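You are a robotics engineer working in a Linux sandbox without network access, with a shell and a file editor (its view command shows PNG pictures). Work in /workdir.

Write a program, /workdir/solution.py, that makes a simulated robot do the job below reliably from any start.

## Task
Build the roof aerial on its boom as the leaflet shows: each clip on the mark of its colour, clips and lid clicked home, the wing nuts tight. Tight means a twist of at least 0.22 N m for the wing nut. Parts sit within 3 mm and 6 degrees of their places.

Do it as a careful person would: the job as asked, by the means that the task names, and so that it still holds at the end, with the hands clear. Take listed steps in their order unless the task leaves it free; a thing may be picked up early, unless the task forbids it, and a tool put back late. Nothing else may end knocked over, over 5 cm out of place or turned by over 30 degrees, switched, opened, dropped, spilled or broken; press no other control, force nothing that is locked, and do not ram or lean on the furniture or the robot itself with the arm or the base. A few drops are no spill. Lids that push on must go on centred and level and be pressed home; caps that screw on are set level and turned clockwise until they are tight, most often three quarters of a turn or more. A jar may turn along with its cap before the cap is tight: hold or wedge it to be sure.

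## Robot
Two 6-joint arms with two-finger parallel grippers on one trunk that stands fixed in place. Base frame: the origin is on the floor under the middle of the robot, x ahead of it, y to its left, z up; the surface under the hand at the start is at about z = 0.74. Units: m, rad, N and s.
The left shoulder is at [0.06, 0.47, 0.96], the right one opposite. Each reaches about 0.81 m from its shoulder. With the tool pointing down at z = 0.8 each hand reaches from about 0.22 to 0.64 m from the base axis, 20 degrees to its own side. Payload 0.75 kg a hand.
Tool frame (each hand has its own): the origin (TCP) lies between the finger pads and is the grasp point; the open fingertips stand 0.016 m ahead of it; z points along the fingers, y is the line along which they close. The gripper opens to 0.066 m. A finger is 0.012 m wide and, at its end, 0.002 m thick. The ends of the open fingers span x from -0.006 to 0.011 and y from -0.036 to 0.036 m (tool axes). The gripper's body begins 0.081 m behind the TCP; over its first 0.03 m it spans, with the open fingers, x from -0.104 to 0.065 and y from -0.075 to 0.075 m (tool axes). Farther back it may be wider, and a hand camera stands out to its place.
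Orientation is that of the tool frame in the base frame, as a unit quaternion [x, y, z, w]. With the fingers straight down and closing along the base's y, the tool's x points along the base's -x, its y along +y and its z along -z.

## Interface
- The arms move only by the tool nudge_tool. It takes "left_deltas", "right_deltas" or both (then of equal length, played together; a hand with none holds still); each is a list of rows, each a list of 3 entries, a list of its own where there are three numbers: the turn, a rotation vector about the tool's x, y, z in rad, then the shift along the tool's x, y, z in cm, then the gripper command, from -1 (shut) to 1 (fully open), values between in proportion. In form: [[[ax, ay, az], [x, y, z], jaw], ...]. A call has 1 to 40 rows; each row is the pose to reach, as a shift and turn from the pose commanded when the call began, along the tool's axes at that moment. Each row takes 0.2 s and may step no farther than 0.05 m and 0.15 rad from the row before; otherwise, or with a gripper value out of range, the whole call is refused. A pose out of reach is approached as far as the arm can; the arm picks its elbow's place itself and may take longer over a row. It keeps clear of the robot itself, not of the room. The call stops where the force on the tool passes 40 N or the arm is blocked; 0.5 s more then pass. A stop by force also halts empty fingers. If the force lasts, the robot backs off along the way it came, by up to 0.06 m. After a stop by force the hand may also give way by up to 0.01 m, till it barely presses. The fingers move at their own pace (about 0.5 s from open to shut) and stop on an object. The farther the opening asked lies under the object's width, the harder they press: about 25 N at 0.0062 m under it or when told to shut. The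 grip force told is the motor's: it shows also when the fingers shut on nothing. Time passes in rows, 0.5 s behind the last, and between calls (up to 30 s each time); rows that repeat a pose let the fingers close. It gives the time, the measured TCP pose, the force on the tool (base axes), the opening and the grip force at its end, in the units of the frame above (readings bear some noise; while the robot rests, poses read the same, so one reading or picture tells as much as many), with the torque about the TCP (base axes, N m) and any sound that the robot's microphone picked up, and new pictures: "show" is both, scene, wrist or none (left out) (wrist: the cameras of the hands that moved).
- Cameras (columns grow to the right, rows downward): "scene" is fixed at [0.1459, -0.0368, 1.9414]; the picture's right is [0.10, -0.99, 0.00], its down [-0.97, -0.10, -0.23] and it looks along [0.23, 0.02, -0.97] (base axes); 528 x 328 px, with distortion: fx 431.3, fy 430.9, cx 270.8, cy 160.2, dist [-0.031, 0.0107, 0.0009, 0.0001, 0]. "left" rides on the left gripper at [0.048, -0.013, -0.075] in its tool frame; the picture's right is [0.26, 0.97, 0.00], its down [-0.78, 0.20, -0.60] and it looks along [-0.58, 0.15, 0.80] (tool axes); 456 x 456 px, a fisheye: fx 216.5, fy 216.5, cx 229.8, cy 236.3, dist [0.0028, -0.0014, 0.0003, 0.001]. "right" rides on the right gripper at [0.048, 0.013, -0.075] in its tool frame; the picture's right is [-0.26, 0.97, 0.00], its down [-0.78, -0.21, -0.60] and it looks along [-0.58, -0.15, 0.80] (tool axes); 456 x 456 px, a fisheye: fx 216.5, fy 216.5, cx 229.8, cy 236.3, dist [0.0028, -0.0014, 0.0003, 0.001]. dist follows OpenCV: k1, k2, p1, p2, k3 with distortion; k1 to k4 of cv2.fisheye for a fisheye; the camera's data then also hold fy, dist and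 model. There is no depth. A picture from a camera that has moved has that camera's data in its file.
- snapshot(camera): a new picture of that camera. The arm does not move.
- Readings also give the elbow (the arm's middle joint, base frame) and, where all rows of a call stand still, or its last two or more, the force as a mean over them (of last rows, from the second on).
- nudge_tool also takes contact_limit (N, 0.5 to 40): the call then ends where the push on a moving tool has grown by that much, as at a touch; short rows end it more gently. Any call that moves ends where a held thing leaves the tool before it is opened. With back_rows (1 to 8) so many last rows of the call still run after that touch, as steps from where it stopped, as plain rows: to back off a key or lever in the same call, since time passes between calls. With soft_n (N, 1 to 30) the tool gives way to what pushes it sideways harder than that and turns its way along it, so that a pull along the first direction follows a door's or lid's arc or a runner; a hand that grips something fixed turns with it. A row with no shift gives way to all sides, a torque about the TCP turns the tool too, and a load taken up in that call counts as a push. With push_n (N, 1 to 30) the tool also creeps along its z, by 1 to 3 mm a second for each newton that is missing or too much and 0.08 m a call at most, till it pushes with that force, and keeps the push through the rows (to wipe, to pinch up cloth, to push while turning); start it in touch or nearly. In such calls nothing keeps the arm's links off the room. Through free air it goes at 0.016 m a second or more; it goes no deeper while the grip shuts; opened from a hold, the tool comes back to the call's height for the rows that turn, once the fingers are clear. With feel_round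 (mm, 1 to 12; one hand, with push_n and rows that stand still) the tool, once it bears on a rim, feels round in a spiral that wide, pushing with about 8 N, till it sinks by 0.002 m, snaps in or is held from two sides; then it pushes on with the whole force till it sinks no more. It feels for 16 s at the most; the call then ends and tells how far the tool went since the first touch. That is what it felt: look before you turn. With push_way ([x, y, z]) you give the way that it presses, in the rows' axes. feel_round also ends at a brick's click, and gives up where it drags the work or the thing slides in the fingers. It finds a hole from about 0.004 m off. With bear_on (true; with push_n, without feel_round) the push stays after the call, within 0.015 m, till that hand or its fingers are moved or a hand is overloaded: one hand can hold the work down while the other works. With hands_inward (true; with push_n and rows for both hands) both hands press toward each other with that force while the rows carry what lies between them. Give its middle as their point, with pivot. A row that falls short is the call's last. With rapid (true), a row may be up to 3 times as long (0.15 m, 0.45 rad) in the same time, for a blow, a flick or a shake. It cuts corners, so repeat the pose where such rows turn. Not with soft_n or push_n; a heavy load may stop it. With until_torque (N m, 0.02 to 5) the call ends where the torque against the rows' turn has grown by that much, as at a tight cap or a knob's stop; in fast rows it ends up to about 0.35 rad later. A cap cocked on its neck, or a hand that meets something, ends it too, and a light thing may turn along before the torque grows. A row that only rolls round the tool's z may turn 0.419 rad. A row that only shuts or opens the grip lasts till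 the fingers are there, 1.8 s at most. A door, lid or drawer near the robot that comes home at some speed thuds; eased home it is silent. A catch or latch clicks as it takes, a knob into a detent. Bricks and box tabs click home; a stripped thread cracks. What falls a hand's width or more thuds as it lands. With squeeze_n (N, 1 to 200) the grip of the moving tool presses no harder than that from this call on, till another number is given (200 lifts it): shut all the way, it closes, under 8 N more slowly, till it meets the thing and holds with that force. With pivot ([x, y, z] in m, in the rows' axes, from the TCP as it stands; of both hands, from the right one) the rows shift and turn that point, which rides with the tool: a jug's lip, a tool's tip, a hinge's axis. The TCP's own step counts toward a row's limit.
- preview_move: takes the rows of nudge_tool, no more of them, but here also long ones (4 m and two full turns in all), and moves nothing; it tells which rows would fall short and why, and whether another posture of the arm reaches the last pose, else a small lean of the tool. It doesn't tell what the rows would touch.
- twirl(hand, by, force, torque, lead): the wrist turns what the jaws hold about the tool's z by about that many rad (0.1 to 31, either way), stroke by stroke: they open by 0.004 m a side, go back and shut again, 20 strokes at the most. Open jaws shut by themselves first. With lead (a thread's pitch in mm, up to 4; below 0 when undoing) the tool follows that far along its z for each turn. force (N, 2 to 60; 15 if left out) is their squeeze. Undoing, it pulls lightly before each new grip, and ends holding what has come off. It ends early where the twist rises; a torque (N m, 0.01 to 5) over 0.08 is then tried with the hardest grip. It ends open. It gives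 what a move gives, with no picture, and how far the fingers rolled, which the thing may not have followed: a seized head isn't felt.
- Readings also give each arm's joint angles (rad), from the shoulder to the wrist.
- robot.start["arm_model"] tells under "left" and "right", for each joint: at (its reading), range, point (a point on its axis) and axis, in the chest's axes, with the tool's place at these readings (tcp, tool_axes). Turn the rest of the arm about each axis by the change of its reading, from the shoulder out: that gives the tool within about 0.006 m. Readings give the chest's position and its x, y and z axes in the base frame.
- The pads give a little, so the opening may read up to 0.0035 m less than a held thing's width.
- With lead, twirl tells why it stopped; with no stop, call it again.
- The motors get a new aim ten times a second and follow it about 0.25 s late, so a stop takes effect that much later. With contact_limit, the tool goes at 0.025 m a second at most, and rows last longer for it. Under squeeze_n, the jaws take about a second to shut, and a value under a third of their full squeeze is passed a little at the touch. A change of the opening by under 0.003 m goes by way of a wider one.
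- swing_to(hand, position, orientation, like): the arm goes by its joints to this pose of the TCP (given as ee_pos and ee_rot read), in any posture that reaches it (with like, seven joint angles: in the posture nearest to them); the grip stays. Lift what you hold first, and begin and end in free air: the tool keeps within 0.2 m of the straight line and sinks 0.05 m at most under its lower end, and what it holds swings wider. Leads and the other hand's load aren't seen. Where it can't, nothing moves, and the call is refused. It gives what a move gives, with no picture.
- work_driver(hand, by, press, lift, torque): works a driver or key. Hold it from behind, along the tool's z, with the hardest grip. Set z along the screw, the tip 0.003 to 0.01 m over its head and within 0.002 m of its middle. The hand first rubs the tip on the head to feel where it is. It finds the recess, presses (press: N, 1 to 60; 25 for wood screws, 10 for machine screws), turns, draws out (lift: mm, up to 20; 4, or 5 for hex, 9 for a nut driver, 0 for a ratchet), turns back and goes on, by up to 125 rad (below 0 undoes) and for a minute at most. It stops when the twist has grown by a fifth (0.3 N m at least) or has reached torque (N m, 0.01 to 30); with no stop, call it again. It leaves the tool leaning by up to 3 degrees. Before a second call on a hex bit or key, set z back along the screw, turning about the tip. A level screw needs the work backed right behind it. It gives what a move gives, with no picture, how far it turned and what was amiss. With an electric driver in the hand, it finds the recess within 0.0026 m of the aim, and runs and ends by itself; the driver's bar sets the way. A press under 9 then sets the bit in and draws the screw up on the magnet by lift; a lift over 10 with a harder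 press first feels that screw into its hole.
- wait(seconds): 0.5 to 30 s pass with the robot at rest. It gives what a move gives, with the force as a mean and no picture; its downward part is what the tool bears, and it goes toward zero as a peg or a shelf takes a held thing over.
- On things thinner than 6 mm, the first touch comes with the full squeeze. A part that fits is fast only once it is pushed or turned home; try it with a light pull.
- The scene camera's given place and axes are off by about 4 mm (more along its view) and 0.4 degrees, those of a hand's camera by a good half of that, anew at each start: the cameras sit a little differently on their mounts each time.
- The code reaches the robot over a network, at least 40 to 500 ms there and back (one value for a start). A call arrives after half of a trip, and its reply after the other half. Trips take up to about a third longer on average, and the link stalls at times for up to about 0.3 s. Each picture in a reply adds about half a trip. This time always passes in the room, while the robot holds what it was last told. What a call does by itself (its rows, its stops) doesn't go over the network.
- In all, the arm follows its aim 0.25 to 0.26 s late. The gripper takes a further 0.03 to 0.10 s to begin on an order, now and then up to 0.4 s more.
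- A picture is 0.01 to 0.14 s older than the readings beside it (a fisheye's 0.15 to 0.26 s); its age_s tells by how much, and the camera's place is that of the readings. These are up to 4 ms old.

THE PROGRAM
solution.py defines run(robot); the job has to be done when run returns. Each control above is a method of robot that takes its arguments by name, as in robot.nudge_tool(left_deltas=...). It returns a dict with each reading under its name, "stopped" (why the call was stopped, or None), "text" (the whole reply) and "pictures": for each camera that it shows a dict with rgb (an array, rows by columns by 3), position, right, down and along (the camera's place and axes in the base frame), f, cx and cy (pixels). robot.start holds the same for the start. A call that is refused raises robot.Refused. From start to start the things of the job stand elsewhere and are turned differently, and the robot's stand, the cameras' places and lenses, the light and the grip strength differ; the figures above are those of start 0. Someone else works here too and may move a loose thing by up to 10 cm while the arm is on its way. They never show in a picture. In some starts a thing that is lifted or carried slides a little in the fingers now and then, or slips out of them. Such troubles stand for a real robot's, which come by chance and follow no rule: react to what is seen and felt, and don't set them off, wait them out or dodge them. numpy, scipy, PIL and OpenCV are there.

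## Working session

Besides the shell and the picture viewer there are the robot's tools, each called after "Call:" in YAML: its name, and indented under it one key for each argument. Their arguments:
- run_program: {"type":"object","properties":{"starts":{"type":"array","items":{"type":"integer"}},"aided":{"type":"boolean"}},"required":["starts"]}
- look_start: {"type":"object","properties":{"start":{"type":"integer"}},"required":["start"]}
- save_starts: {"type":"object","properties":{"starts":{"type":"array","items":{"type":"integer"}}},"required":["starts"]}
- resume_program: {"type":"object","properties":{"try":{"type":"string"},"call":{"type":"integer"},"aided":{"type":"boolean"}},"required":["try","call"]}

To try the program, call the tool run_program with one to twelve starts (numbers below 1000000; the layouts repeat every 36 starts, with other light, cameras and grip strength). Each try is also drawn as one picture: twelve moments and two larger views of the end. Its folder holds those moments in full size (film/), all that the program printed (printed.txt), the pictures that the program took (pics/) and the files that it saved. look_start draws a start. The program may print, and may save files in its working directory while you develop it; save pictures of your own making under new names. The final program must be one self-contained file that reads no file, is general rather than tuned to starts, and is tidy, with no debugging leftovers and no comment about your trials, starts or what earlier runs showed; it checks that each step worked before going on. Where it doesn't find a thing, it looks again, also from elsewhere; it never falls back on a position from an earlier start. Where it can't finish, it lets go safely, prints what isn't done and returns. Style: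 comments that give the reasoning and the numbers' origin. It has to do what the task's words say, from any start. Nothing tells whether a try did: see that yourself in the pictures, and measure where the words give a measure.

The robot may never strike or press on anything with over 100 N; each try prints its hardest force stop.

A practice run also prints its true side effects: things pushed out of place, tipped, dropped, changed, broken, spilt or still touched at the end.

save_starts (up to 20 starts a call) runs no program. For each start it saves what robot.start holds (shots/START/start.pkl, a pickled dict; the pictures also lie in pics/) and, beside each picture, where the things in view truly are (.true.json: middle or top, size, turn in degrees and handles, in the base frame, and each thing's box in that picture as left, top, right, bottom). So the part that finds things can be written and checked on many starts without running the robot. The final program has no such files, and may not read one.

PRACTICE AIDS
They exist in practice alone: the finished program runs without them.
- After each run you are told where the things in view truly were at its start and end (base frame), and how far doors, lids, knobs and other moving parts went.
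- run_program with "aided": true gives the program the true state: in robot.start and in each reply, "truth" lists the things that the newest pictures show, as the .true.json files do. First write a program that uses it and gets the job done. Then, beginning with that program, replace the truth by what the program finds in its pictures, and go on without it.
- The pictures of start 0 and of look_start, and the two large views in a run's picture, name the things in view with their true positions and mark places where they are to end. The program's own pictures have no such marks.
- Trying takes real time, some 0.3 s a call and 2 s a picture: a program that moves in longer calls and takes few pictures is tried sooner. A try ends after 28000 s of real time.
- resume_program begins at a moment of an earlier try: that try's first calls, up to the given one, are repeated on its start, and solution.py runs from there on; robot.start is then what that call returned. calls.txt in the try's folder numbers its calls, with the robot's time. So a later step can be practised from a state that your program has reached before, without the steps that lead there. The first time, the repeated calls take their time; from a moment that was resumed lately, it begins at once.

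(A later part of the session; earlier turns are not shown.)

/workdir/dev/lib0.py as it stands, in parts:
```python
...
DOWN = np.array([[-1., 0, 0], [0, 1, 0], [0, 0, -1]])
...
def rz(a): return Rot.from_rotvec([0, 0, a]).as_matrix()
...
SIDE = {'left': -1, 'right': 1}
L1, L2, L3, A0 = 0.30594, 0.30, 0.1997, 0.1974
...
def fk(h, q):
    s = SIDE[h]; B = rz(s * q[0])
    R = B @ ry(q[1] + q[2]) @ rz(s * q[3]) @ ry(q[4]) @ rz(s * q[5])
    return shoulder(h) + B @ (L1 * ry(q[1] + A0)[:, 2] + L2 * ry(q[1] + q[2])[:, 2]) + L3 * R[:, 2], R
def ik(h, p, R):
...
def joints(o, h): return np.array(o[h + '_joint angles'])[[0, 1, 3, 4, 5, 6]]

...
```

View /workdir/start0/pics/000_scene.png

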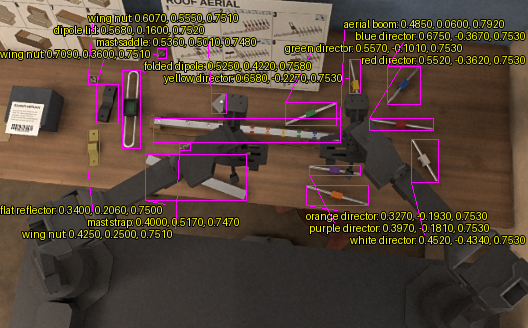

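```bash
cd /workdir && cat dev/ba1.py dev/e4.py dev/fing.py dev/reg2.py dev/col.py; python3 -c "
import json
d=json.load(open('shots/0/pics/000_scene.true.json'))
print(d.keys())
for t in d['things']: print(t)
"
```

```text
from geo import *
from cam import *
from lib0 import *
np.set_printoptions(suppress=True,precision=1,linewidth=200)
L=pickle.load(open('../runs/006_start0/log.pkl','rb'))
MOD={t['name']:build(t['name'],P0) for t in L[0][2]['truth']}
V=[];state=list(L[0][2]['truth'])
for i,(tag,kw,o) in enumerate(L):
    for t in o['truth']:
        c=[k for k,x in enumerate(state) if x['name']==t['name']]
        if c: state[min(c,key=lambda k:np.linalg.norm(np.subtract(state[k]['centre'],t['centre'])))]=t
    if isinstance(tag,dict):
        for h in tag:
            if h in o['pictures']:
                p=o['pictures'][h]
                V.append(dict(i=i,h=h,tag=tag[h],pic=p,H=T(Rot.from_quat(o[h+'_ee_rot']).as_matrix(),o[h+'_ee_pos']),C0=T(Rot.from_matrix(camR(p)).as_matrix(),p['position']),q=joints(o,h),things=list(state),F=o[h+'_contact_force']))
def fit(v,C,sched):
    p=v['pic'];img=cv2.GaussianBlur(p['rgb'].astype(np.float32),(0,0),.7)
    for R,sig in sched:
        B=[(MOD[t['name']],inv(C)@thingT(t)) for t in v['things']]+[(fingers(.066),inv(v['C0'])@v['H'])]
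        s=samples(p,B,range(len(B)-1))
        k=(np.linalg.norm(s['X'],axis=1)<.35)&~(np.isin(s['p1'],['wood','none'])&np.isin(s['p2'],['wood','none']));X,u,n=s['X'][k],s['u'][k],s['n'][k]
        if R>15:
            ss=np.arange(-R*1.5,R*1.5+1);P=profile(img,u,n,ss);G=np.minimum(np.linalg.norm(np.gradient(P,axis=1),axis=2),20)
            G=cv2.dilate(G,np.ones((1,3)));best=(-1,)
            g=dproj(p,X,n);J=np.cross(X,g);a=np.radians(np.arange(-6,6.1,.4));W=np.stack(np.meshgrid(a,a,a[5:-5:2]),-1).reshape(-1,3)
            sc=G[np.arange(len(u))[:,None],np.clip(np.round(J@W.T-ss[0]).astype(int),0,len(ss)-1)].sum(0)
            C=C@inv(dT(np.r_[0,0,0,W[sc.argmax()]]));continue
        r,st=measure(img,u,n,R,sig);g=dproj(p,X,n);J=np.c_[g,np.cross(X,g)];x=np.zeros(6)
        w0=np.clip(st/15,0,1)**2
        for it in range(8):
            w=w0/(1+((r-J@x)/(sig/2))**2)**2
            x=np.linalg.solve(J.T@(J*w[:,None])+np.diag([1/.002**2]*3+[1/.01**2]*3)*sig**2,J.T@(w*r))
        C=C@inv(dT(x))
    return C,((abs(r-J@x)<1)&(st>8)).mean()
if __name__=='__main__':
  for v in V:
    v['C'],v['qual']=fit(v,v['C0'],[(24,0),(10,6),(8,4),(6,3),(4,2),(3,1.5)])
    Ht=v['C']@inv(v['C0'])@v['H'];E=inv(v['H'])@Ht
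    if v['i']%4==0: print(v['i'],v['h'],v['tag'],'%.2f'%v['qual'],'base',(Ht[:3,3]-v['H'][:3,3])*1000,np.degrees(v['H'][:3,:3]@Rot.from_matrix(E[:3,:3]).as_rotvec()),'tool',E[:3,3]*1000,np.degrees(Rot.from_matrix(E[:3,:3]).as_rotvec()))
  pickle.dump(V,open('../tmp/V.pkl','wb'))

def run(robot):
    g = Rig2(robot)
    T = {}
    for t in robot.start['truth']: T.setdefault(t['name'], t)
    def viewer(h):
        s = SIDE[h]
        R = np.array([[0, 0, 1.], [s, 0, 0], [0, s, 0]]).T
        p = np.array([0.36, -0.03 * s, 1.0]) - R @ CAMPOS[h]
        print(ik(h, p, R))
        g.go({h: (p - [0, 0.1 * s, 0], R)}); g.go({h: (p, R)})
    def show(h, v, name, dyaw, z, sq=200):
        s = SIDE[h]; t = T[name]; c = np.array(t['centre']); c[2] = z
        yaw = (np.radians(t['yaw']) + dyaw + np.pi / 2) % np.pi - np.pi / 2
        R = rz(yaw) @ DOWN
        for tilt in (0, .1, .2, .3, .4):
            R = rz(yaw) @ ry(-tilt) @ DOWN
            if ok(h, c, R) and ok(h, c + [0, 0, .1], R): break
        g.go({h: (c + [0, 0, .1], R)}); g.go({h: (c + [0, 0, .04], R)}, 'above ' + name, hold=2, show='wrist'); g.go({h: (c, R)}, 'at ' + name, hold=2, step=.02, show='wrist')
        g.jaw[h] = -1.
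        o = g.go({h: (c, R)}, 'shut ' + name, hold=4, show='wrist')
        print(name, tilt, o[h + '_ee_pos'], o[h + '_grip_width'], o[h + '_finger_force'])
        g.go({h: (c + [0, 0, .1], R)}, 'lift ' + name, hold=2, show='wrist')
        g.go({h: (np.array([0.36, -0.15 * s, 1.02]), DOWN)})
        g.go({h: (np.array([0.36, -0.055 * s, 1.01]), DOWN)}, hold=2)
        g.snap(v, 'side ' + name)
        g.go({h: (np.array([0.36, -0.055 * s, 1.01]), rx(0.7 * s) @ DOWN)}, hold=2)
        g.snap(v, 'half ' + name)
        g.go({h: (np.array([0.36, -0.055 * s, 1.01]), rx(1.2 * s) @ DOWN)}, hold=2)
        g.snap(v, 'under ' + name)
        g.go({h: (np.array([0.36, -0.15 * s, 1.02]), DOWN)})
        g.go({h: (c + [0, 0, .1], R)}); g.go({h: (c, R)}, step=.02)
        g.jaw[h] = 1.
        g.go({h: (c, R)}, hold=3); g.go({h: (c + [0, 0, .1], R)})
    try:
        g.go({'left': (np.array([0.4, 0.3, 0.95]), DOWN)})
        viewer('right')
        show('left', 'right', 'folded dipole', np.pi / 2, 0.768)
        show('left', 'right', 'dipole lid', np.pi / 2, 0.755)
        show('left', 'right', 'mast saddle', 0, 0.755)
        show('left', 'right', 'mast strap', 0, 0.755)
        show('left', 'right', 'flat reflector', np.pi / 2, 0.76)
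        show('left', 'right', 'wing nut', np.pi / 2, 0.755)
        g.go({'right': (g.cmd['right'][0] - [0, .1, 0], g.cmd['right'][1])})
        g.go({'right': (np.array([0.4, -0.3, 0.95]), DOWN)})
        viewer('left')
        show('right', 'left', 'white director', np.pi / 2, 0.762)
    finally:
        g.save()
import os; os.environ['OPENBLAS_NUM_THREADS']='1'
from geo import *
from cam import *
np.set_printoptions(suppress=True,precision=2,linewidth=200)
P0=dict(x0=-4,x1=8,y0=0,y1=2,z=15,X0=-16,X1=19,Y0=3.5,Y1=18,X2=19,x2=8)
def fm(p,w):
    S=[]
    for s in(1,-1):
        y=w*500
        r=lambda x0,x1,x2,y0,y1,z:[(x0,s*(y+y0),z),(x1,s*(y+y0),z),(x2,s*(y+y1),z),(x0,s*(y+y1),z)]
        S.append(loft(r(p['x0'],p['x1'],p['x1'],p['y0'],p['y1'],p['z']),r(p['X0'],p['X1'],p['X1'],p['Y0'],p['Y1'],-40),'x'))
    return Model(S)
V=[]
for s in range(36):
    d=pickle.load(open(f'../shots/{s}/start.pkl','rb'))
    for h in('left','right'):
        p=d['pictures'][h];V.append([p,inv(T(Rot.from_matrix(camR(p)).as_matrix(),p['position']))@T(Rot.from_quat(d[h+'_ee_rot']).as_matrix(),d[h+'_ee_pos']),.066,len(V)])
for tag,kw,o in pickle.load(open('../runs/007_start0/log.pkl','rb')):
    if tag.split()[0] in('shut','lift','above'):
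        for h,p in o['pictures'].items(): V.append([p,V[int(h=='right')][1],o[h+'_grip_width'],int(h=='right')])
P=dict(P0);names=list(P);nP=len(P);N=nP+72*6;X=np.zeros((72,6))
for R,sig in [(10,6),(8,4),(6,3),(5,2.5),(4,2),(3,1.5),(3,1.2),(2,1.),(2,1.)]:
    H=np.zeros((N,N));g_=np.zeros(N);res=[];U=[]
    for p,M0,w_,vi in V:
        M=dT(X[vi])@M0;m=fm(P,w_);s=samples(p,[(m,M)],[0]);k=(ap(inv(M),s['X'])[:,2]>-.036)&(s['p1']!=s['p2']);s={a:b[k] for a,b in s.items()}
        r,st=measure(cv2.GaussianBlur(p['rgb'].astype(np.float32),(0,0),.5),s['u'],s['n'],R,sig);g=dproj(p,s['X'],s['n']);U.append(s['u'])
        J=np.zeros((len(r),nP+6));J[:,nP:]=np.c_[g,np.cross(s['X'],g)]
        for j,a in enumerate(names):
            m2=fm({**P,a:P[a]+.01},w_);t=s['t'][:,None];J[:,j]=((g@M[:3,:3])*((m2.A-m.A)[s['E']]*(1-t)+(m2.B-m.B)[s['E']]*t)).sum(1)*100
        w=np.clip(st/20,0,1)**2/(1+(r/(sig/1.5))**2)**2/(3*sig**2);idx=np.r_[np.arange(nP),nP+6*vi+np.arange(6)]
        H[np.ix_(idx,idx)]+=J.T@(J*w[:,None]);g_[idx]+=J.T@(w*r);res.append(r[st>10])
    pr=np.r_[np.full(nP,1/5.**2),np.tile([1/.0015**2]*3+[1/.003**2]*3,72)]
    x=np.linalg.solve(H+np.diag(pr),g_-pr*np.r_[[P[a]-P0[a] for a in names],X.ravel()])
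    for j,a in enumerate(names): P[a]+=x[j]
    X+=x[nP:].reshape(72,6)
print(np.median(abs(np.concatenate(res))),{a:round(float(P[a]),1) for a in P})
print(X[:2]*1e3,X[::2].mean(0)*1e3,X[1::2].mean(0)*1e3,X.std(0)*1e3)
G=np.array([inv(v[1])[:3,3] for v in V[:72]]);Tr=np.array([inv(dT(x)@v[1])[:3,3] for v,x in zip(V,X)])
print('given',G[::2].mean(0)*1e3,G[::2].std(0)*1e3,'true',Tr[::2].std(0)*1e3,[np.corrcoef(G[::2,i],Tr[::2,i])[0,1] for i in range(3)])
sheet([overlay(V[i][0],U[i],3,(40,150,330,330) if i%2==0 else (120,150,410,330)) for i in(10,11,len(V)-7,len(V)-2)],2,'a.png')
exec(open('reg.py').read().split("for h in SIDE")[0])
import sys
for h in SIDE:
    W=[v for v in V if v['h']==h and v['qual']>.6]
    Y=[];S=[];A=[];Js=[];X=[];prev=None;TQ=[]
    for v in W:
        Ht=v['C']@inv(v['C0'])@v['H'];H=v['H'];R=H[:3,:3]
        Y.append(np.r_[Ht[:3,3]-H[:3,3],Rot.from_matrix(Ht[:3,:3]@R.T).as_rotvec()])
        Rc=v['C'][:3,:3];d=H[:3,3]-v['C'][:3,3];B=np.block([[Rc,-np.cross(np.eye(3),d)@Rc],[np.zeros((3,3)),Rc]])
        S.append(B@np.linalg.inv(v['info'])@B.T)
        J=jac(h,v['q']);Js.append(J);A.append(np.c_[np.kron(np.eye(2),R),J,np.eye(6)])
        com=R@[-.015,0,-.11];tq=-(J[:3]+np.cross(J[3:].T,com).T)[2];TQ.append(tq)
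    Y=np.array(Y);A=np.array(A);TQ=np.array(TQ);Js=np.array(Js);sc=np.r_[[1e3]*3,[57.3]*3]
    Wt=[np.linalg.cholesky(np.linalg.inv(s+np.diag((np.r_[.3,.3,.3,.1,.1,.1]/sc)**2))).T for s in S]
    def fit(A,name):
        a=np.vstack([w@x for w,x in zip(Wt,A)]);b=np.concatenate([w@y for w,y in zip(Wt,Y)])
        x=np.linalg.solve(a.T@a+np.eye(a.shape[1])/.05**2,a.T@b);r=Y-A@x
        print(h,name,np.sqrt((r**2).mean(0))*sc,'\n    ',x*1e3);return r
    r=fit(A,'base')
    fit(np.concatenate([A,(Js*np.sign(TQ)[:,None])[:,:,3:]],2),'sign')
    fit(np.concatenate([A,(Js*np.tanh(TQ/.002)[:,None])[:,:,3:],(Js*TQ[:,None]*5)[:,:,1:]],2),'sign+flex')
    Fq=np.array([J[:3].T@v['F'] for J,v in zip(Js,W)])
    fit(np.concatenate([A,(Js*np.tanh(TQ/.002)[:,None])[:,:,3:],(Js*TQ[:,None]*5)[:,:,1:],(Js*Fq[:,None])[:,:,:3]],2),'sign+flex+fric')
    if h=='right':
      for v,J,e,t in list(zip(W,Js,r,TQ))[:30]: print(v['i'],(np.linalg.solve(J,e)*1e3).round(0),(t[3:]*1e3).round(0),v['q'][3:].round(1))
import os; os.environ['OPENBLAS_NUM_THREADS']='1'
import geo,pickle
geo.P0.update(pickle.load(open('../tmp/V2.pkl','rb'))[1]);geo.P0['fz0']=18
from ba1 import *
np.set_printoptions(precision=4)
for h in SIDE:
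    M=np.array([inv(v['H'])@v['C0'] for v in V if v['h']==h]);R=Rot.from_matrix(M[:,:3,:3]);Mm=T(R.mean().as_matrix(),M[:,:3,3].mean(0))
    print(h,M[:,:3,3].mean(0)*1e3,M[:,:3,3].std(0)*1e3,R.mean().as_rotvec(),(R*R.mean().inv()).as_rotvec().std(0)*1e3)
    a=np.array([(v['C0']@inv(Mm))[:3,3] for v in V if v['h']==h]);b=np.array([v['H'][:3,3] for v in V if v['h']==h]);c=np.array([fk(h,v['q'])[0] for v in V if v['h']==h])
    print('cam-ee',(a-b).std(0)*1e3,'cam-q',(a-c).std(0)*1e3,'ee-q',(b-c).std(0)*1e3, 'tool',np.mean([v['H'][:3,:3].T@(v['H'][:3,3]-fk(h,v['q'])[0]) for v in V if v['h']==h],0)*1e3)
D=[];g=np.mgrid[0:456:2,0:456:2].reshape(2,-1).T[:,::-1]
for s in range(36):
    d=pickle.load(open(f'../shots/{s}/start.pkl','rb'))
    if s in(16,23): continue
    for h in SIDE:
        p=d['pictures'][h];v=dict(pic=p,H=T(Rot.from_quat(d[h+'_ee_rot']).as_matrix(),d[h+'_ee_pos']),C0=T(Rot.from_matrix(camR(p)).as_matrix(),p['position']),things=[t for t in things(s) if t['name'] in MOD])
        C,q=fit(v,v['C0'],[(24,0),(10,6),(8,4),(6,3),(4,2),(3,1.5)])
        if q<.6: print('bad',s,h,round(q,2),end=';');continue
        r=rays(p,g);B=[(MOD[t['name']],inv(C)@thingT(t)) for t in v['things']]+[(fingers(.066,4),inv(v['C0'])@v['H'])]
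        t,b,pn,nn=castall(B,r);w=r@C[:3,:3].T;X=C[:3,3]+w*((.74-C[2,3])/w[:,2])[:,None];bx=[t for t in v['things'] if 'boom' in t['name']][0]['centre'][0]
        up=(nn@C[:3,:3].T)[:,2]>.5;pn=np.array([a if u or a in('none','finger','rod') else a+'_s' for a,u in zip(pn,up)])
        inside=np.linalg.norm(g-[229.8,236.3],axis=1)<225
        pn[(pn=='none')&(X[:,0]>bx-.16)&(X[:,0]<bx+.13)&(abs(X[:,1])<.5)&(w[:,2]<0)]='table';pn[~inside]='none'
        rgb=p['rgb'][::2,::2].reshape(-1,3).astype(float);med=np.median(rgb[pn=='table'],0);e={'med':med}
        for m in set(pn)-{'none','finger'}:
            k=cv2.erode((pn==m).reshape(228,228).astype(np.uint8),cv2.getStructuringElement(cv2.MORPH_CROSS,(3,3))).ravel()>0 if m not in('rod','hole','steel') else pn==m
            if k.any(): e[m]=rgb[k][np.random.permutation(k.sum())[:300]]
        D.append(e)
pickle.dump(D,open('../tmp/col.pkl','wb'))
dict_keys(['time_s', 'things'])
{'name': 'flat reflector', 'centre': [0.34, 0.206, 0.75], 'size': [0.026, 0.3, 0.021], 'yaw': -15.0, 'tilt': 0, 'foot_top_z': [0.74, 0.761], 'box': [145, 154, 246, 200]}
{'name': 'mast saddle', 'centre': [0.536, 0.501, 0.748], 'size': [0.11, 0.032, 0.016], 'yaw': -5.0, 'tilt': 0, 'foot_top_z': [0.74, 0.756], 'box': [96, 84, 118, 123]}
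{'name': 'mast strap', 'centre': [0.4, 0.517, 0.747], 'size': [0.11, 0.026, 0.015], 'yaw': -169.0, 'tilt': 0, 'foot_top_z': [0.74, 0.755], 'box': [87, 129, 99, 167]}
{'name': 'red director', 'centre': [0.552, -0.362, 0.753], 'size': [0.016, 0.184, 0.027], 'yaw': -3.0, 'tilt': 0, 'foot_top_z': [0.74, 0.767], 'box': [369, 118, 433, 130]}
{'name': 'orange director', 'centre': [0.327, -0.193, 0.753], 'size': [0.016, 0.176, 0.027], 'yaw': -11.0, 'tilt': 0, 'foot_top_z': [0.74, 0.767], 'box': [306, 185, 368, 205]}
{'name': 'yellow director', 'centre': [0.658, -0.227, 0.753], 'size': [0.016, 0.168, 0.027], 'yaw': 104.0, 'tilt': 0, 'foot_top_z': [0.74, 0.767], 'box': [349, 59, 360, 93]}
{'name': 'green director', 'centre': [0.557, -0.101, 0.753], 'size': [0.016, 0.16, 0.027], 'yaw': -151.0, 'tilt': 0, 'foot_top_z': [0.74, 0.767], 'box': [285, 102, 336, 125]}
{'name': 'blue director', 'centre': [0.675, -0.367, 0.753], 'size': [0.016, 0.152, 0.027], 'yaw': 54.0, 'tilt': 0, 'foot_top_z': [0.74, 0.767], 'box': [387, 66, 420, 104]}
{'name': 'purple director', 'centre': [0.397, -0.181, 0.753], 'size': [0.016, 0.144, 0.027], 'yaw': 178.0, 'tilt': 0, 'foot_top_z': [0.74, 0.767], 'box': [309, 165, 360, 175]}
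{'name': 'white director', 'centre': [0.452, -0.434, 0.753], 'size': [0.016, 0.136, 0.027], 'yaw': 122.0, 'tilt': 0, 'foot_top_z': [0.74, 0.767], 'box': [411, 139, 438, 182]}
{'name': 'folded dipole', 'centre': [0.525, 0.422, 0.758], 'size': [0.04, 0.243, 0.036], 'yaw': -84.0, 'tilt': 0, 'foot_top_z': [0.74, 0.776], 'box': [122, 70, 140, 148]}
{'name': 'dipole lid', 'centre': [0.568, 0.16, 0.752], 'size': [0.04, 0.05, 0.025], 'yaw': -131.0, 'tilt': 0, 'foot_top_z': [0.74, 0.765], 'box': [211, 93, 226, 113]}
{'name': 'wing nut', 'centre': [0.425, 0.25, 0.751], 'size': [0.034, 0.015, 0.022], 'yaw': 122.0, 'tilt': 0, 'foot_top_z': [0.74, 0.762], 'box': [179, 143, 190, 150]}
{'name': 'wing nut', 'centre': [0.709, 0.36, 0.751], 'size': [0.034, 0.015, 0.022], 'yaw': -36.0, 'tilt': 0, 'foot_top_z': [0.74, 0.762], 'box': [157, 48, 166, 58]}
{'name': 'wing nut', 'centre': [0.607, 0.555, 0.751], 'size': [0.034, 0.015, 0.022], 'yaw': 47.0, 'tilt': 0, 'foot_top_z': [0.74, 0.762], 'box': [88, 75, 97, 84]}
{'name': 'aerial boom', 'centre': [0.485, 0.06, 0.792], 'size': [0.564, 0.018, 0.045], 'yaw': -90.0, 'tilt': 0, 'foot_top_z': [0.77, 0.815], 'box': [153, 118, 340, 142]}
```

View /workdir/start0/pics/000_left.png

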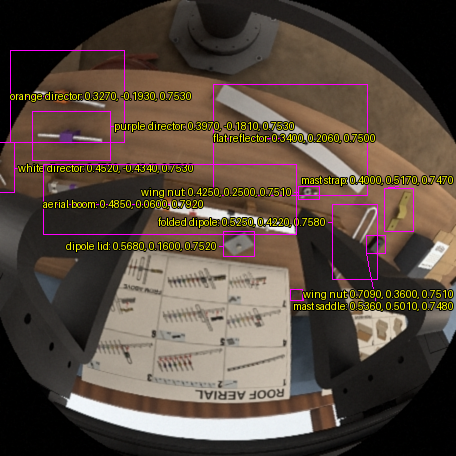

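```bash
cd /workdir/dev && cat > k1.py <<'E'
from lib0 import *
np.set_printoptions(suppress=True,precision=3,linewidth=200)
A=[pickle.load(open(f'../shots/{s}/start.pkl','rb')) for s in range(36)]
print([k for k in A[0]])
print(np.ptp([a['chest position'] for a in A],axis=0),np.ptp([a['chest axes'] for a in A],axis=0).max())
print(A[0]['arm_model']['left']);print(len({str(a['arm_model']) for a in A}))
for h in SIDE: print(np.array([fk(h,joints(a,h))[0]-a[h+'_ee_pos'] for a in A]).std(0)*1e3, np.array([a[h+'_ee_pos'] for a in A]).min(0), np.array([a[h+'_ee_pos'] for a in A]).max(0))
print({k:v for k,v in A[0]['pictures']['left'].items() if k!='rgb'})
def jac(h,q):
    p,R=fk(h,q);J=[]
    for e in np.eye(6):
        p2,R2=fk(h,q+e*1e-6);J.append(np.r_[p2-p,Rot.from_matrix(R2@R.T).as_rotvec()]*1e6)
    return np.array(J).T
for run in('006_start0','007_start0','005_start36'):
  L=pickle.load(open(f'../runs/{run}/log.pkl','rb'))
  for h in SIDE:
    o=L[0][2];p=np.array(o[h+'_ee_pos']);R=Rot.from_quat(o[h+'_ee_rot']).as_matrix();D=[];TQ=[]
    for tag,kw,o in L[1:]:
        if h+'_deltas' in kw and h+'_ee_pos' in o:
            w,d,_=kw[h+'_deltas'][-1];p=p+R@d/100;R=R@Rot.from_rotvec(w).as_matrix();qc=ik(h,p,R);q=joints(o,h)
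            if qc is None: continue
            D.append(q-qc);TQ.append(jac(h,q).T@np.r_[o[h+'_contact_force'],o[h+'_torque']])
    if len(D)<5: continue
    D=np.array(D);TQ=np.array(TQ);F=[np.polyfit(D[:,j],TQ[:,j],1) for j in range(6)]
    print(run,h,len(D),'K',np.array(F)[:,0].round(0),'off',np.array(F)[:,1],'res',np.array([np.std(TQ[:,j]-np.polyval(F[j],D[:,j])) for j in range(6)]))
    print('   p10',np.percentile(D,10,axis=0)*1e3,'p90',np.percentile(D,90,axis=0)*1e3)
E
python3 k1.py
```

```text
['stopped', 'text', 'clock', 'left_ee_pos', 'left_ee_rot', 'left_contact_force', 'left_torque', 'left_grip_width', 'left_finger_force', 'left_joint angles', 'left_elbow', 'right_ee_pos', 'right_ee_rot', 'right_contact_force', 'right_torque', 'right_grip_width', 'right_finger_force', 'right_joint angles', 'right_elbow', 'chest position', 'chest axes', 'pictures', 'arm_model']
[0.    0.001 0.   ] 0.0002
{'at': [0.94038, 0.46007, 0.0, 1.08472, 0.0007, 1.61129, 0.93951], 'range': [[-3.05433, 3.05433], [-1.81514, 1.22173], [0.0, 0.0], [0.03491, 3.10669], [-3.05433, 3.05433], [-1.8326, 2.19911], [-3.05433, 3.05433]], 'point': [[0.06, 0.47, -0.0481], [0.06, 0.47, 0.0], [0.06, 0.47, 0.0], [0.17, 0.3193, 0.2424], [0.2878, 0.1578, 0.2475], [0.3468, 0.0771, 0.2501], [0.3458, 0.0782, 0.1454]], 'axis': [[0.0, 0.0, -1.0], [0.8078, 0.5895, 0.0], [0.0, 0.0, 0.0], [0.8078, 0.5895, 0.0], [-0.5893, 0.8075, -0.0259], [0.8078, 0.5895, -0.0006], [0.0091, -0.0113, 0.9999]], 'slides': [False, False, False, False, False, False, False], 'tcp': [0.345, 0.0793, 0.0504], 'tool_axes': [[-1.0, 0.0001, 0.0083], [0.0002, 0.9999, 0.0113], [-0.0083, 0.0113, -0.9999]]}
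36
[0.211 0.273 0.36 ] [0.262 0.016 0.971] [0.385 0.646 1.113]
[0.253 0.213 0.325] [ 0.265 -0.356  0.984] [ 0.457 -0.097  1.114]
{'position': array([0.298, 0.066, 1.086]), 'right': array([-0.257,  0.966,  0.014]), 'down': array([0.781, 0.199, 0.592]), 'along': array([ 0.569,  0.163, -0.806]), 'f': 216.5, 'cx': 229.8, 'cy': 236.3, 'fy': 216.5, 'dist': array([ 0.003, -0.001,  0.   ,  0.001]), 'model': 'fisheye', 'age_s': 0.208}
006_start0 left 77 K [104.   5. 121.   2. -73.   1.] off [-0.005  0.23   0.411 -0.048  0.21   0.006] res [0.499 0.51  0.84  0.147 0.69  0.037]
   p10 [ -4.26  -12.172 -12.573   4.536  -6.063 -19.963] p90 [ 3.626 35.836  6.821 28.067 11.359  0.966]
006_start0 right 68 K [  9.   1. 128.  -1. -79.  -0.] off [-0.018  0.304  0.572  0.003  0.453 -0.002] res [0.336 0.536 1.127 0.123 0.909 0.026]
   p10 [ -3.066 -12.406 -13.049  -2.962  -4.024 -12.062] p90 [ 4.77  34.129  8.183 18.644 11.173  4.347]
007_start0 left 87 K [ -3.  26.  92.  -4. -28.  -0.] off [-0.071 -0.098  0.375  0.052  0.154 -0.006] res [0.277 0.907 0.78  0.103 0.647 0.024]
   p10 [ -4.645 -14.094 -12.799  -2.833  -4.055 -18.011] p90 [ 2.689 30.32   8.086 26.    12.129  3.593]
007_start0 right 18 K [-66.  42. 107.  -2. -17.  -1.] off [ 0.061 -0.283  0.171  0.033  0.054 -0.005] res [0.344 0.947 0.709 0.203 0.583 0.028]
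   p10 [ -2.646 -13.13  -12.197 -10.81   -4.346  -8.374] p90 [ 5.91  27.786  8.353 16.    12.077  7.316]
005_start36 left 220 K [ 14.   1. 121.   0. -86.   1.] off [ 0.05   0.191  0.023  0.002 -0.135  0.004] res [0.296 0.533 0.623 0.103 0.603 0.024]
   p10 [ -6.82  -12.705 -10.557   9.444  -8.587 -17.101] p90 [ 1.48  30.864 11.88  22.294  5.07  -2.071]
005_start36 right 220 K [ 18.  -0. 123.  -3. -66.   0.] off [-0.029  0.193  0.521 -0.     0.277 -0.001] res [0.326 0.636 0.738 0.11  0.743 0.024]
   p10 [ -3.617  -9.014 -15.433  -4.458  -4.314  -6.931] p90 [ 4.714 34.789  9.608  8.648 10.771  6.88 ]
```

```bash
cd /workdir/dev && cat e2.py | head -45; cat > k2.py <<'E'
exec(open('k1.py').read().split("A=[")[0])
from scipy.optimize import least_squares
import matplotlib; matplotlib.use('Agg'); import matplotlib.pyplot as plt
fig,ax=plt.subplots(3,6,figsize=(18,9))
for ri,run in enumerate(('006_start0','007_start0','005_start36')):
  L=pickle.load(open(f'../runs/{run}/log.pkl','rb'))
  for h in SIDE:
    o=L[0][2];p0=np.array(o[h+'_ee_pos']);R0=Rot.from_quat(o[h+'_ee_rot']).as_matrix();p=np.zeros(3);R=np.eye(3);S=[]
    for tag,kw,o in L[1:]:
        if h+'_deltas' in kw and h+'_ee_pos' in o:
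            w,d,_=kw[h+'_deltas'][-1];p=p+R@d/100;R=R@Rot.from_rotvec(w).as_matrix();S.append((p,R,joints(o,h)))
    Q=np.array([s[2] for s in S])
    def f(x,out=False):
        Rr=Rot.from_rotvec(x[3:]).as_matrix()@R0
        C=np.array([ik(h,p0+x[:3]+Rr@p,Rr@R) for p,R,q in S]);D=(Q-C)[1:];d=np.diff(Q,axis=0);r=[];co=[]
        tq=np.sin(Q[1:,1]+A0)*.3+.2*np.sin(Q[1:,1]+Q[1:,2])
        for j in range(6):
            k=abs(d[:,j])>.002;A=np.c_[np.ones(k.sum()),np.sign(d[k,j])];c=np.linalg.lstsq(A,D[k,j],rcond=None)[0];r.append(D[k,j]-A@c);co.append(np.r_[c,np.median(abs(r[-1]))])
            if out: ax[ri,j].scatter(tq[k] if j in(0,1,2) else Q[1:,j][k],D[k,j]*1e3,c=np.where(d[k,j]>0,'r','b'),s=8,marker='ox'[h=='left'])
        return np.array(co).T*1e3 if out else np.concatenate(r+[np.array(co)[[0,5],0]*5])
    x=least_squares(f,np.zeros(6),loss='soft_l1',f_scale=.001).x
    print(run,h,x*1e3,Rot.from_matrix(DOWN@R0.T).as_rotvec()*1e3);print(f(x,True).round(1))
plt.tight_layout();plt.savefig('../tmp/a.png',dpi=70)
E
python3 k2.py
```

```text
def run(robot):
    g = Rig(robot)
    rng = np.random.default_rng(0)
    cmd = {h: [g.pose(h)[0], DOWN.copy()] for h in SIDE}
    def go(T, tag, hold=0, n=None):
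        kw = {}; N = 1; D = {}
        for h, (p, R) in T.items():
            p0, R0 = cmd[h]
            d = R0.T @ (np.array(p) - p0); w = Rot.from_matrix(R0.T @ R).as_rotvec(); D[h] = d, w
            N = int(max(N, np.ceil(np.linalg.norm(d) / .04), np.ceil(np.linalg.norm(w) / .13)))
            cmd[h] = [np.array(p), R]
        N = n or N
        for h, (d, w) in D.items():
            rows = [[(w * i / N).tolist(), (d * 100 * i / N).tolist(), 1.] for i in range(1, N + 1)]
            kw[h + '_deltas'] = rows + [rows[-1]] * hold
        o = g.call('nudge_tool', (tag, {h: (cmd[h][0].copy(), cmd[h][1].copy()) for h in cmd}), **kw)
        if o['stopped']: print(o['stopped'])
    M = np.diag([1, -1, 1.])
    def both(p, R, tag, **k): go({'left': (np.array(p), R), 'right': (M @ p, M @ R @ M)}, tag, **k)
    try:
        print(robot.preview_move(left_deltas=[[[0, 0, 0], [0, 0, 1], 1]]))
        print(robot.preview_move(left_deltas=[[[0, 0, 0], [-40, 0, 1], 1]]))
        for P, R in (([0.48, 0.25, 0.88], DOWN), ([0.50, 0.12, 0.88], ry(-0.4) @ DOWN)):
            P = np.array(P)
            both(P, R, 'home')
            for k in range(2): both(P, R, 'stay', hold=5)
            for ax in range(3):
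                for d in (2, 4, 6, 8, 10, 14, 18, 16, 14, 12, 10, 8, 4, 0, -4, -8, -12, -16, -14, -12, -10, -8, -4, 0):
                    both(P + np.eye(3)[ax] * d / 1000, R, 'ax%d %d' % (ax, d))
        for k in range(60):
            while True:
                p = np.array([rng.uniform(.3, .56), rng.uniform(.14, .5), rng.uniform(.87, .95)])
                R = ry(-rng.uniform(0, .5)) @ rz(rng.uniform(-1.5, 1)) @ DOWN
                q = ik('left', p, R)
                if q is not None and q[2] > 0.6: break
            both(p, R, 'rand')
            if k % 6 == 5: both(np.array([0.48, 0.25, 0.88]), DOWN, 'home')
    finally:
        g.save()Traceback (most recent call last):
  File "/workdir/dev/k2.py", line 3, in <module>
    import matplotlib; matplotlib.use('Agg'); import matplotlib.pyplot as plt
    ^^^^^^^^^^^^^^^^^
ModuleNotFoundError: No module named 'matplotlib'
```

```bash
cd /workdir/dev && cat > plot.py <<'E'
import numpy as np,cv2
def panel(series,title='',W=330,H=260):
    im=np.full((H,W,3),255,np.uint8);X=np.concatenate([s[0] for s in series]);Y=np.concatenate([s[1] for s in series])
    x0,x1,y0,y1=X.min(),X.max()+1e-9,Y.min(),Y.max()+1e-9
    for x,y,c in series:
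        for a,b in zip(x,y): cv2.circle(im,(int(40+(a-x0)/(x1-x0)*(W-50)),int(H-20-(b-y0)/(y1-y0)*(H-40))),2,c,-1)
    for t,p in((f'{y1:.3g}',(0,25)),(f'{y0:.3g}',(0,H-20)),(f'{x0:.3g}',(35,H-5)),(f'{x1:.3g}',(W-45,H-5)),(title,(W//3,12))): cv2.putText(im,t,p,0,.4,(0,0,0))
    return im
def grid(P,cols,name='a.png'): cv2.imwrite('/workdir/tmp/'+name,np.vstack([np.hstack(P[i:i+cols]) for i in range(0,len(P),cols)]))
E
sed -i 's/^import matplotlib.*/from plot import */; s/^fig,ax=.*/PL=[[] for _ in range(18)]/; s/^plt.tight.*/grid([panel(p,"j%d"%(i%6+1),W=280) for i,p in enumerate(PL)],6)/' k2.py
python3 - <<'E'
s=open('k2.py').read()
import re
a=s.index("if out: ax");b=s.index("\n",a)
s=s[:a]+"if out: PL[ri*6+j]+=[((tq if j<3 else Q[1:,j])[k&m],D[k&m,j]*1e3,c) for m,c in((d[:,j]>0,(0,0,255)),(d[:,j]<0,(255,0,0)))]"+s[b:]
open('k2.py','w').write(s)
E
python3 k2.py
```

```text
006_start0 left [  0.046   0.292  12.559 -18.427 -14.26   -0.375] [-10.  -8.   0.]
[[ -0.   28.2   5.1  -0.1  -4.2  -0.1]
 [ -2.9 -18.8  -7.6  -3.1  -4.8  -3.1]
 [  1.1   2.5   2.8   2.1   3.1   2.8]]
006_start0 right [  0.557   0.687  10.443  14.567 -16.462  -0.678] [ 8. -8. -2.]
[[  0.   27.9   5.5  -0.6  -2.5  -0.6]
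 [ -2.7 -19.3  -8.   -3.7  -4.2  -3.3]
 [  0.8   2.8   2.2   2.5   2.5   2.2]]
007_start0 left [  0.211  -0.068  12.691 -20.986 -14.955  -0.739] [-10.  -8.   0.]
[[  0.   26.1   7.4  -2.5  -2.3   1. ]
 [ -1.9 -19.3  -8.7  -3.5  -4.8  -2.3]
 [  1.2   2.2   2.4   2.5   2.4   3.1]]
007_start0 right [  0.142  -0.218   7.813   7.649 -15.081   1.2  ] [ 8. -8. -2.]
[[ -0.   24.3   3.    5.6  -1.1   0.2]
 [ -4.2 -18.   -9.1  -4.4  -5.4  -3.9]
 [  1.8   1.    2.    4.3   3.4   3.8]]Traceback (most recent call last):
  File "/workdir/dev/k2.py", line 21, in <module>
    x=least_squares(f,np.zeros(6),loss='soft_l1',f_scale=.001).x
      ~~~~~~~~~~~~~^^^^^^^^^^^^^^^^^^^^^^^^^^^^^^^^^^^^^^^^^^^
    return func(*args, **kwargs)
    result = trf(vector_fun.fun, vector_fun.jac, x0, f0, J0, lb, ub, ftol, xtol,
                 gtol, max_nfev, x_scale, loss_function, tr_solver,
                 tr_options.copy(), verbose, callback=callback_wrapped)
    return trf_no_bounds(
        fun, jac, x0, f0, J0, ftol, xtol, gtol, max_nfev, x_scale,
        loss_function, tr_solver, tr_options, verbose, callback=callback)
    f_new = fun(x_new)
    self._update_fun()
    ~~~~~~~~~~~~~~~~^^
    self.f = self.fun_wrapped(xp_copy(self.x))
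             ~~~~~~~~~~~~~~~~^^^^^^^^^^^^^^^^^
    return np.atleast_1d(self.fun(x))
                         ~~~~~~~~^^^
    return self.f(x, *self.args, **self.kwargs)
           ~~~~~~^^^^^^^^^^^^^^^^^^^^^^^^^^^^^^
  File "/workdir/dev/k2.py", line 15, in f
    C=np.array([ik(h,p0+x[:3]+Rr@p,Rr@R) for p,R,q in S]);D=(Q-C)[1:];d=np.diff(Q,axis=0);r=[];co=[]
ValueError: setting an array element with a sequence. The requested array has an inhomogeneous shape after 1 dimensions. The detected shape was (220,) + inhomogeneous part.
```

View /workdir/tmp/a.png

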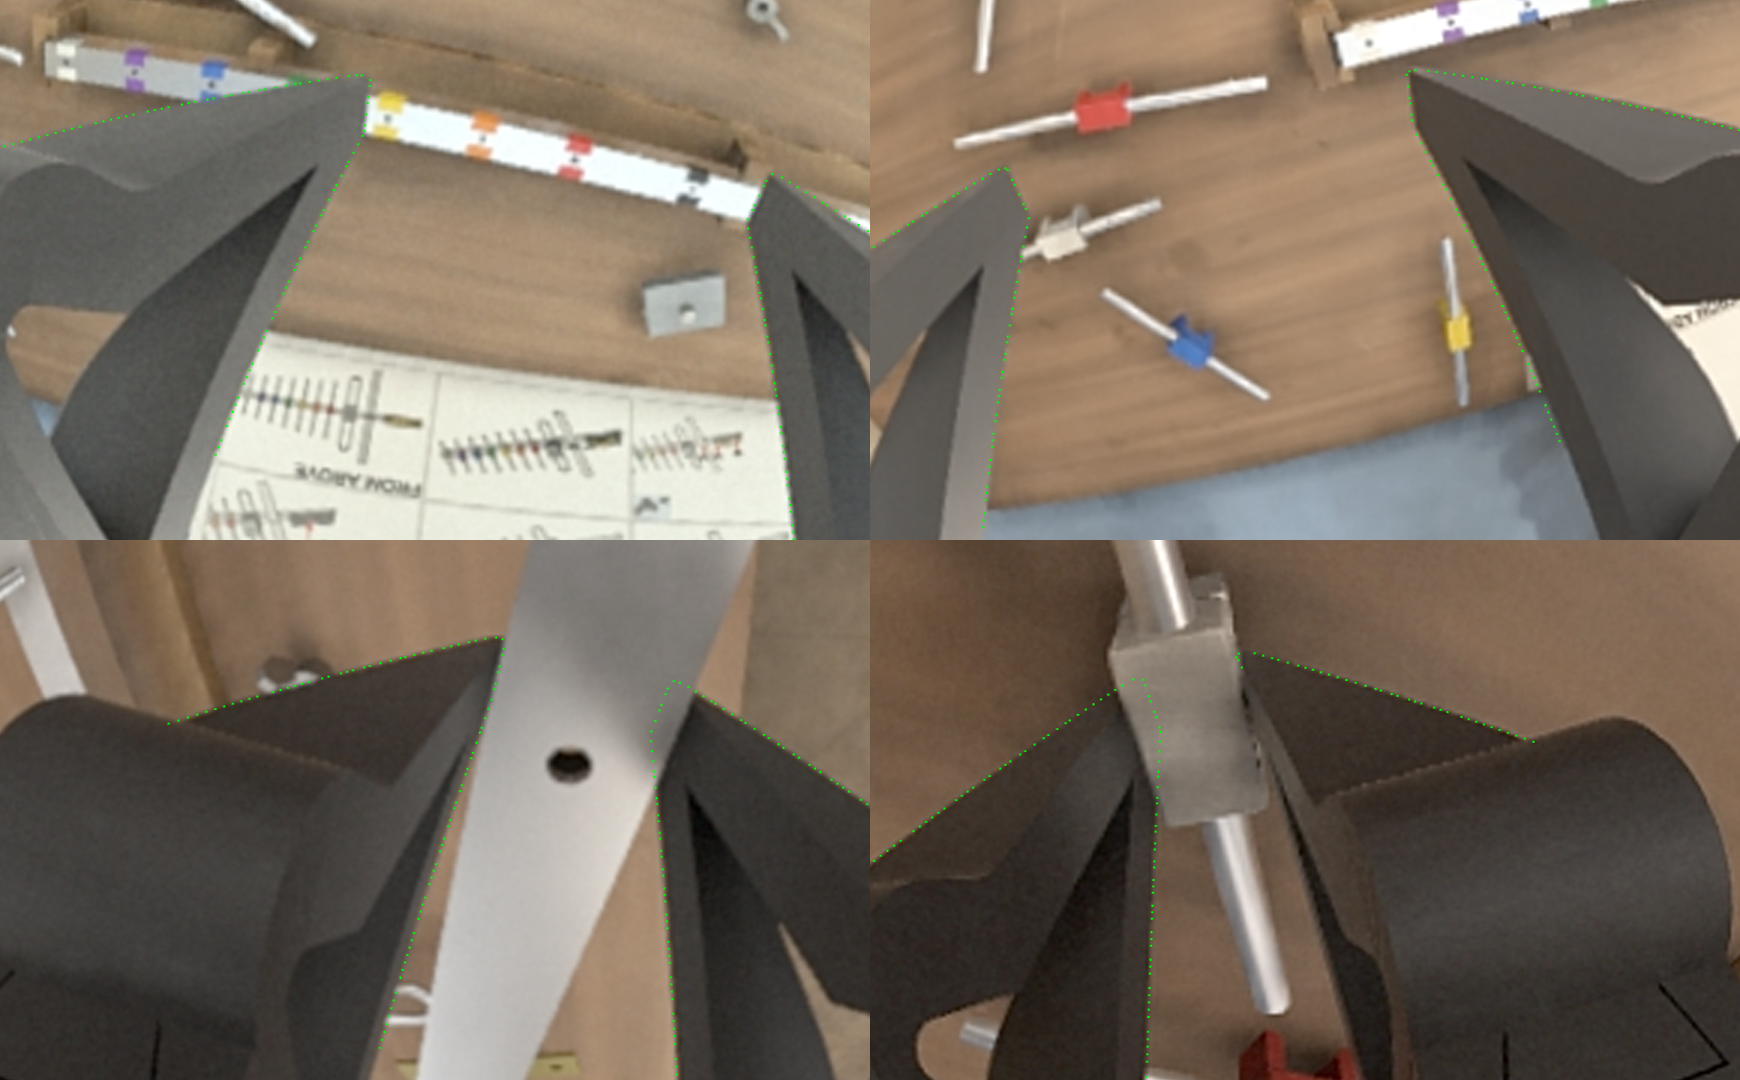

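```bash
cd /workdir/dev && cat > k3.py <<'E'
exec(open('k1.py').read().split("A=[")[0])
from plot import *
PL=[]
for ri,(run,h) in enumerate((('006_start0','left'),('007_start0','left'),('005_start36','left'),('005_start36','right'))):
    L=pickle.load(open(f'../runs/{run}/log.pkl','rb'))
    o=L[0][2];p=np.array(o[h+'_ee_pos']);R=Rot.from_quat(o[h+'_ee_rot']).as_matrix();Q=[joints(o,h)];C=[Q[0]]
    for tag,kw,o in L[1:]:
        if h+'_deltas' in kw and h+'_ee_pos' in o:
            w,d,_=kw[h+'_deltas'][-1];p=p+R@d/100;R=R@Rot.from_rotvec(w).as_matrix();C.append(ik(h,p,R));Q.append(joints(o,h))
    Q=np.array(Q);D=(Q-np.array(C))[1:];d=np.diff(Q,axis=0);i=np.arange(len(D))
    for j in range(6): PL.append(panel([(i[m],D[m,j]*1e3,c) for m,c in((d[:,j]>.001,(0,0,255)),(d[:,j]<-.001,(255,0,0)),(abs(d[:,j])<=.001,(0,160,0)))],'j%d'%(j+1),W=290,H=220))
grid(PL,6)
E
python3 k3.py
```

```text
(no output)
```

View /workdir/tmp/a.png

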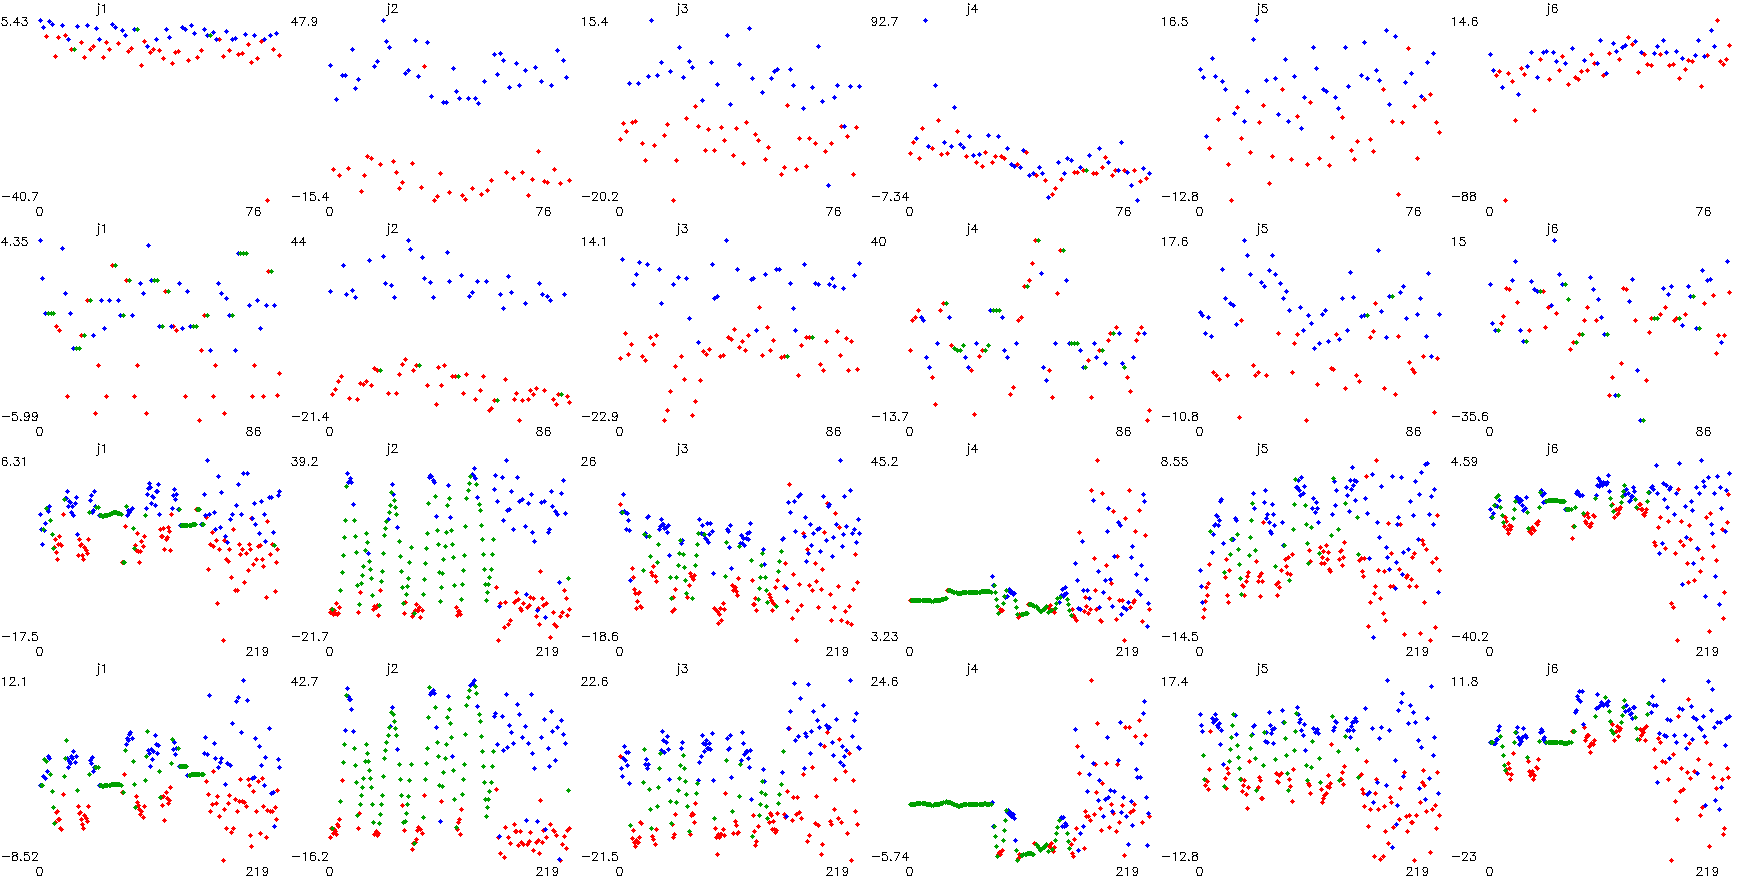

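```bash
cd /workdir/dev && cat > k4.py <<'E'
exec(open('k1.py').read().split("A=[")[0])
from scipy.optimize import least_squares
for run in ('005_start0','005_start36','006_start0'):
  L=pickle.load(open(f'../runs/{run}/log.pkl','rb'))
  for h in SIDE:
    o=L[0][2];p0=np.array(o[h+'_ee_pos']);R0=Rot.from_quat(o[h+'_ee_rot']).as_matrix();p=np.zeros(3);R=np.eye(3);S=[];q0=joints(o,h)
    for tag,kw,o in L[1:]:
        if h+'_deltas' in kw and h+'_ee_pos' in o:
            w,d,_=kw[h+'_deltas'][-1];p=p+R@d/100;R=R@Rot.from_rotvec(w).as_matrix();S.append((p,R,joints(o,h)))
    Q=np.array([s[2] for s in S]);d=np.diff(Q,axis=0);keep=np.flatnonzero(Q[1:,2]>.8)+1;d=d[keep-1];Q=Q[keep];S=[S[i] for i in keep]
    tool=np.array([(rz(-SIDE[h]*q[0])@fk(h,q)[1])[0,2] for q in Q])
    t3=np.sin(Q[:,1]+Q[:,2])+.2*tool;t2=(np.sin(Q[:,1]+A0)*1.8+t3)/2.3
    def f(x,out=False):
        Rr=Rot.from_rotvec(x[3:]).as_matrix()@R0
        D=Q-np.array([ik(h,p0+x[:3]+Rr@p,Rr@R) for p,R,q in S]);r=[];co=[]
        for j in range(6):
            k=abs(d[:,j])>.004;s=np.sign(d[k,j]);A=np.c_[s,s*0+1,t2[k]-1,s*(t2[k]-1)] if j==1 else np.c_[s,s*0+1] if j==2 else np.c_[s,tool[k]] if j==4 else np.c_[s]
            c=np.linalg.lstsq(A,D[k,j],rcond=None)[0];r.append(D[k,j]-A@c);co.append((np.r_[c,np.median(abs(r[-1]))]*1e3).round(1).tolist())
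        if out: print('   start',((q0-ik(h,p0+x[:3],Rr))*1e3).round(1))
        return co if out else np.concatenate(r)
    x=least_squares(f,np.zeros(6),loss='soft_l1',f_scale=.001,bounds=(-.025,.025)).x
    print(run,h,x*1e3,Rot.from_matrix(DOWN@R0.T).as_rotvec()*1e3);print('  ',f(x,True))
E
python3 k4.py
```

```text
005_start0 left [  0.336  -0.205   7.696 -15.201  -7.994  -1.068] [-10.  -8.   0.]
   start [ 2.  16.1  2.8 -3.1  1.7  0.9]
   [[-3.1, 0.9], [-22.7, 20.5, 30.3, -16.7, 1.9], [-8.0, 6.3, 2.0], [-2.0, 2.3], [-4.3, 3.0, 1.2], [-3.9, 2.6]]
005_start0 right [ 0.623  0.69   5.646 10.095 -7.253 -0.316] [ 8. -8. -2.]
   start [ 1.2 10.1  5.1 -2.1  0.1  1.2]
   [[-3.0, 1.0], [-23.0, 21.0, 30.1, -16.3, 2.5], [-9.6, 6.4, 2.3], [-1.8, 2.7], [-5.7, -3.5, 2.0], [-3.2, 1.8]]
005_start36 left [ -0.068   0.916   7.459 -18.596  -6.41   -0.627] [-12.  -8.   0.]
   start [ 1.6 17.4 -1.8 -2.6  2.8  1.5]
   [[-3.3, 1.4], [-23.5, 22.2, 30.5, -21.9, 2.0], [-7.8, 4.8, 3.0], [-2.3, 2.1], [-3.9, 9.7, 1.8], [-4.7, 2.1]]
005_start36 right [ -0.42    0.072   6.078  11.507 -13.688  -0.507] [ 8. -8. -2.]
   start [-0.8 13.4  4.5  0.3  1.2 -0.3]
   [[-3.3, 1.2], [-24.0, 26.9, 28.3, -22.6, 2.5], [-10.0, 7.2, 2.7], [-3.0, 2.3], [-5.5, 0.2, 2.0], [-3.5, 3.3]]
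006_start0 left [ -0.152   0.146  11.196 -18.589 -14.14   -0.497] [-10.  -8.   0.]
   start [ 0.3 23.2  3.1 -0.1  0.7 -1.2]
   [[-3.0, 1.1], [-21.7, 29.7, 23.9, -15.8, 1.6], [-7.3, 3.1, 2.7], [-3.6, 2.6], [-4.6, 2.1, 3.1], [-4.0, 2.8]]
006_start0 right [ -0.067   0.465   9.091  13.563 -15.109  -0.854] [ 8. -8. -2.]
   start [-0.8 19.6  3.   0.7  0.8 -1.8]
   [[-2.8, 0.8], [-21.2, 29.6, 24.3, -9.6, 1.3], [-7.8, 1.5, 1.9], [-4.3, 2.9], [-3.6, 6.6, 2.6], [-3.8, 2.3]]
```

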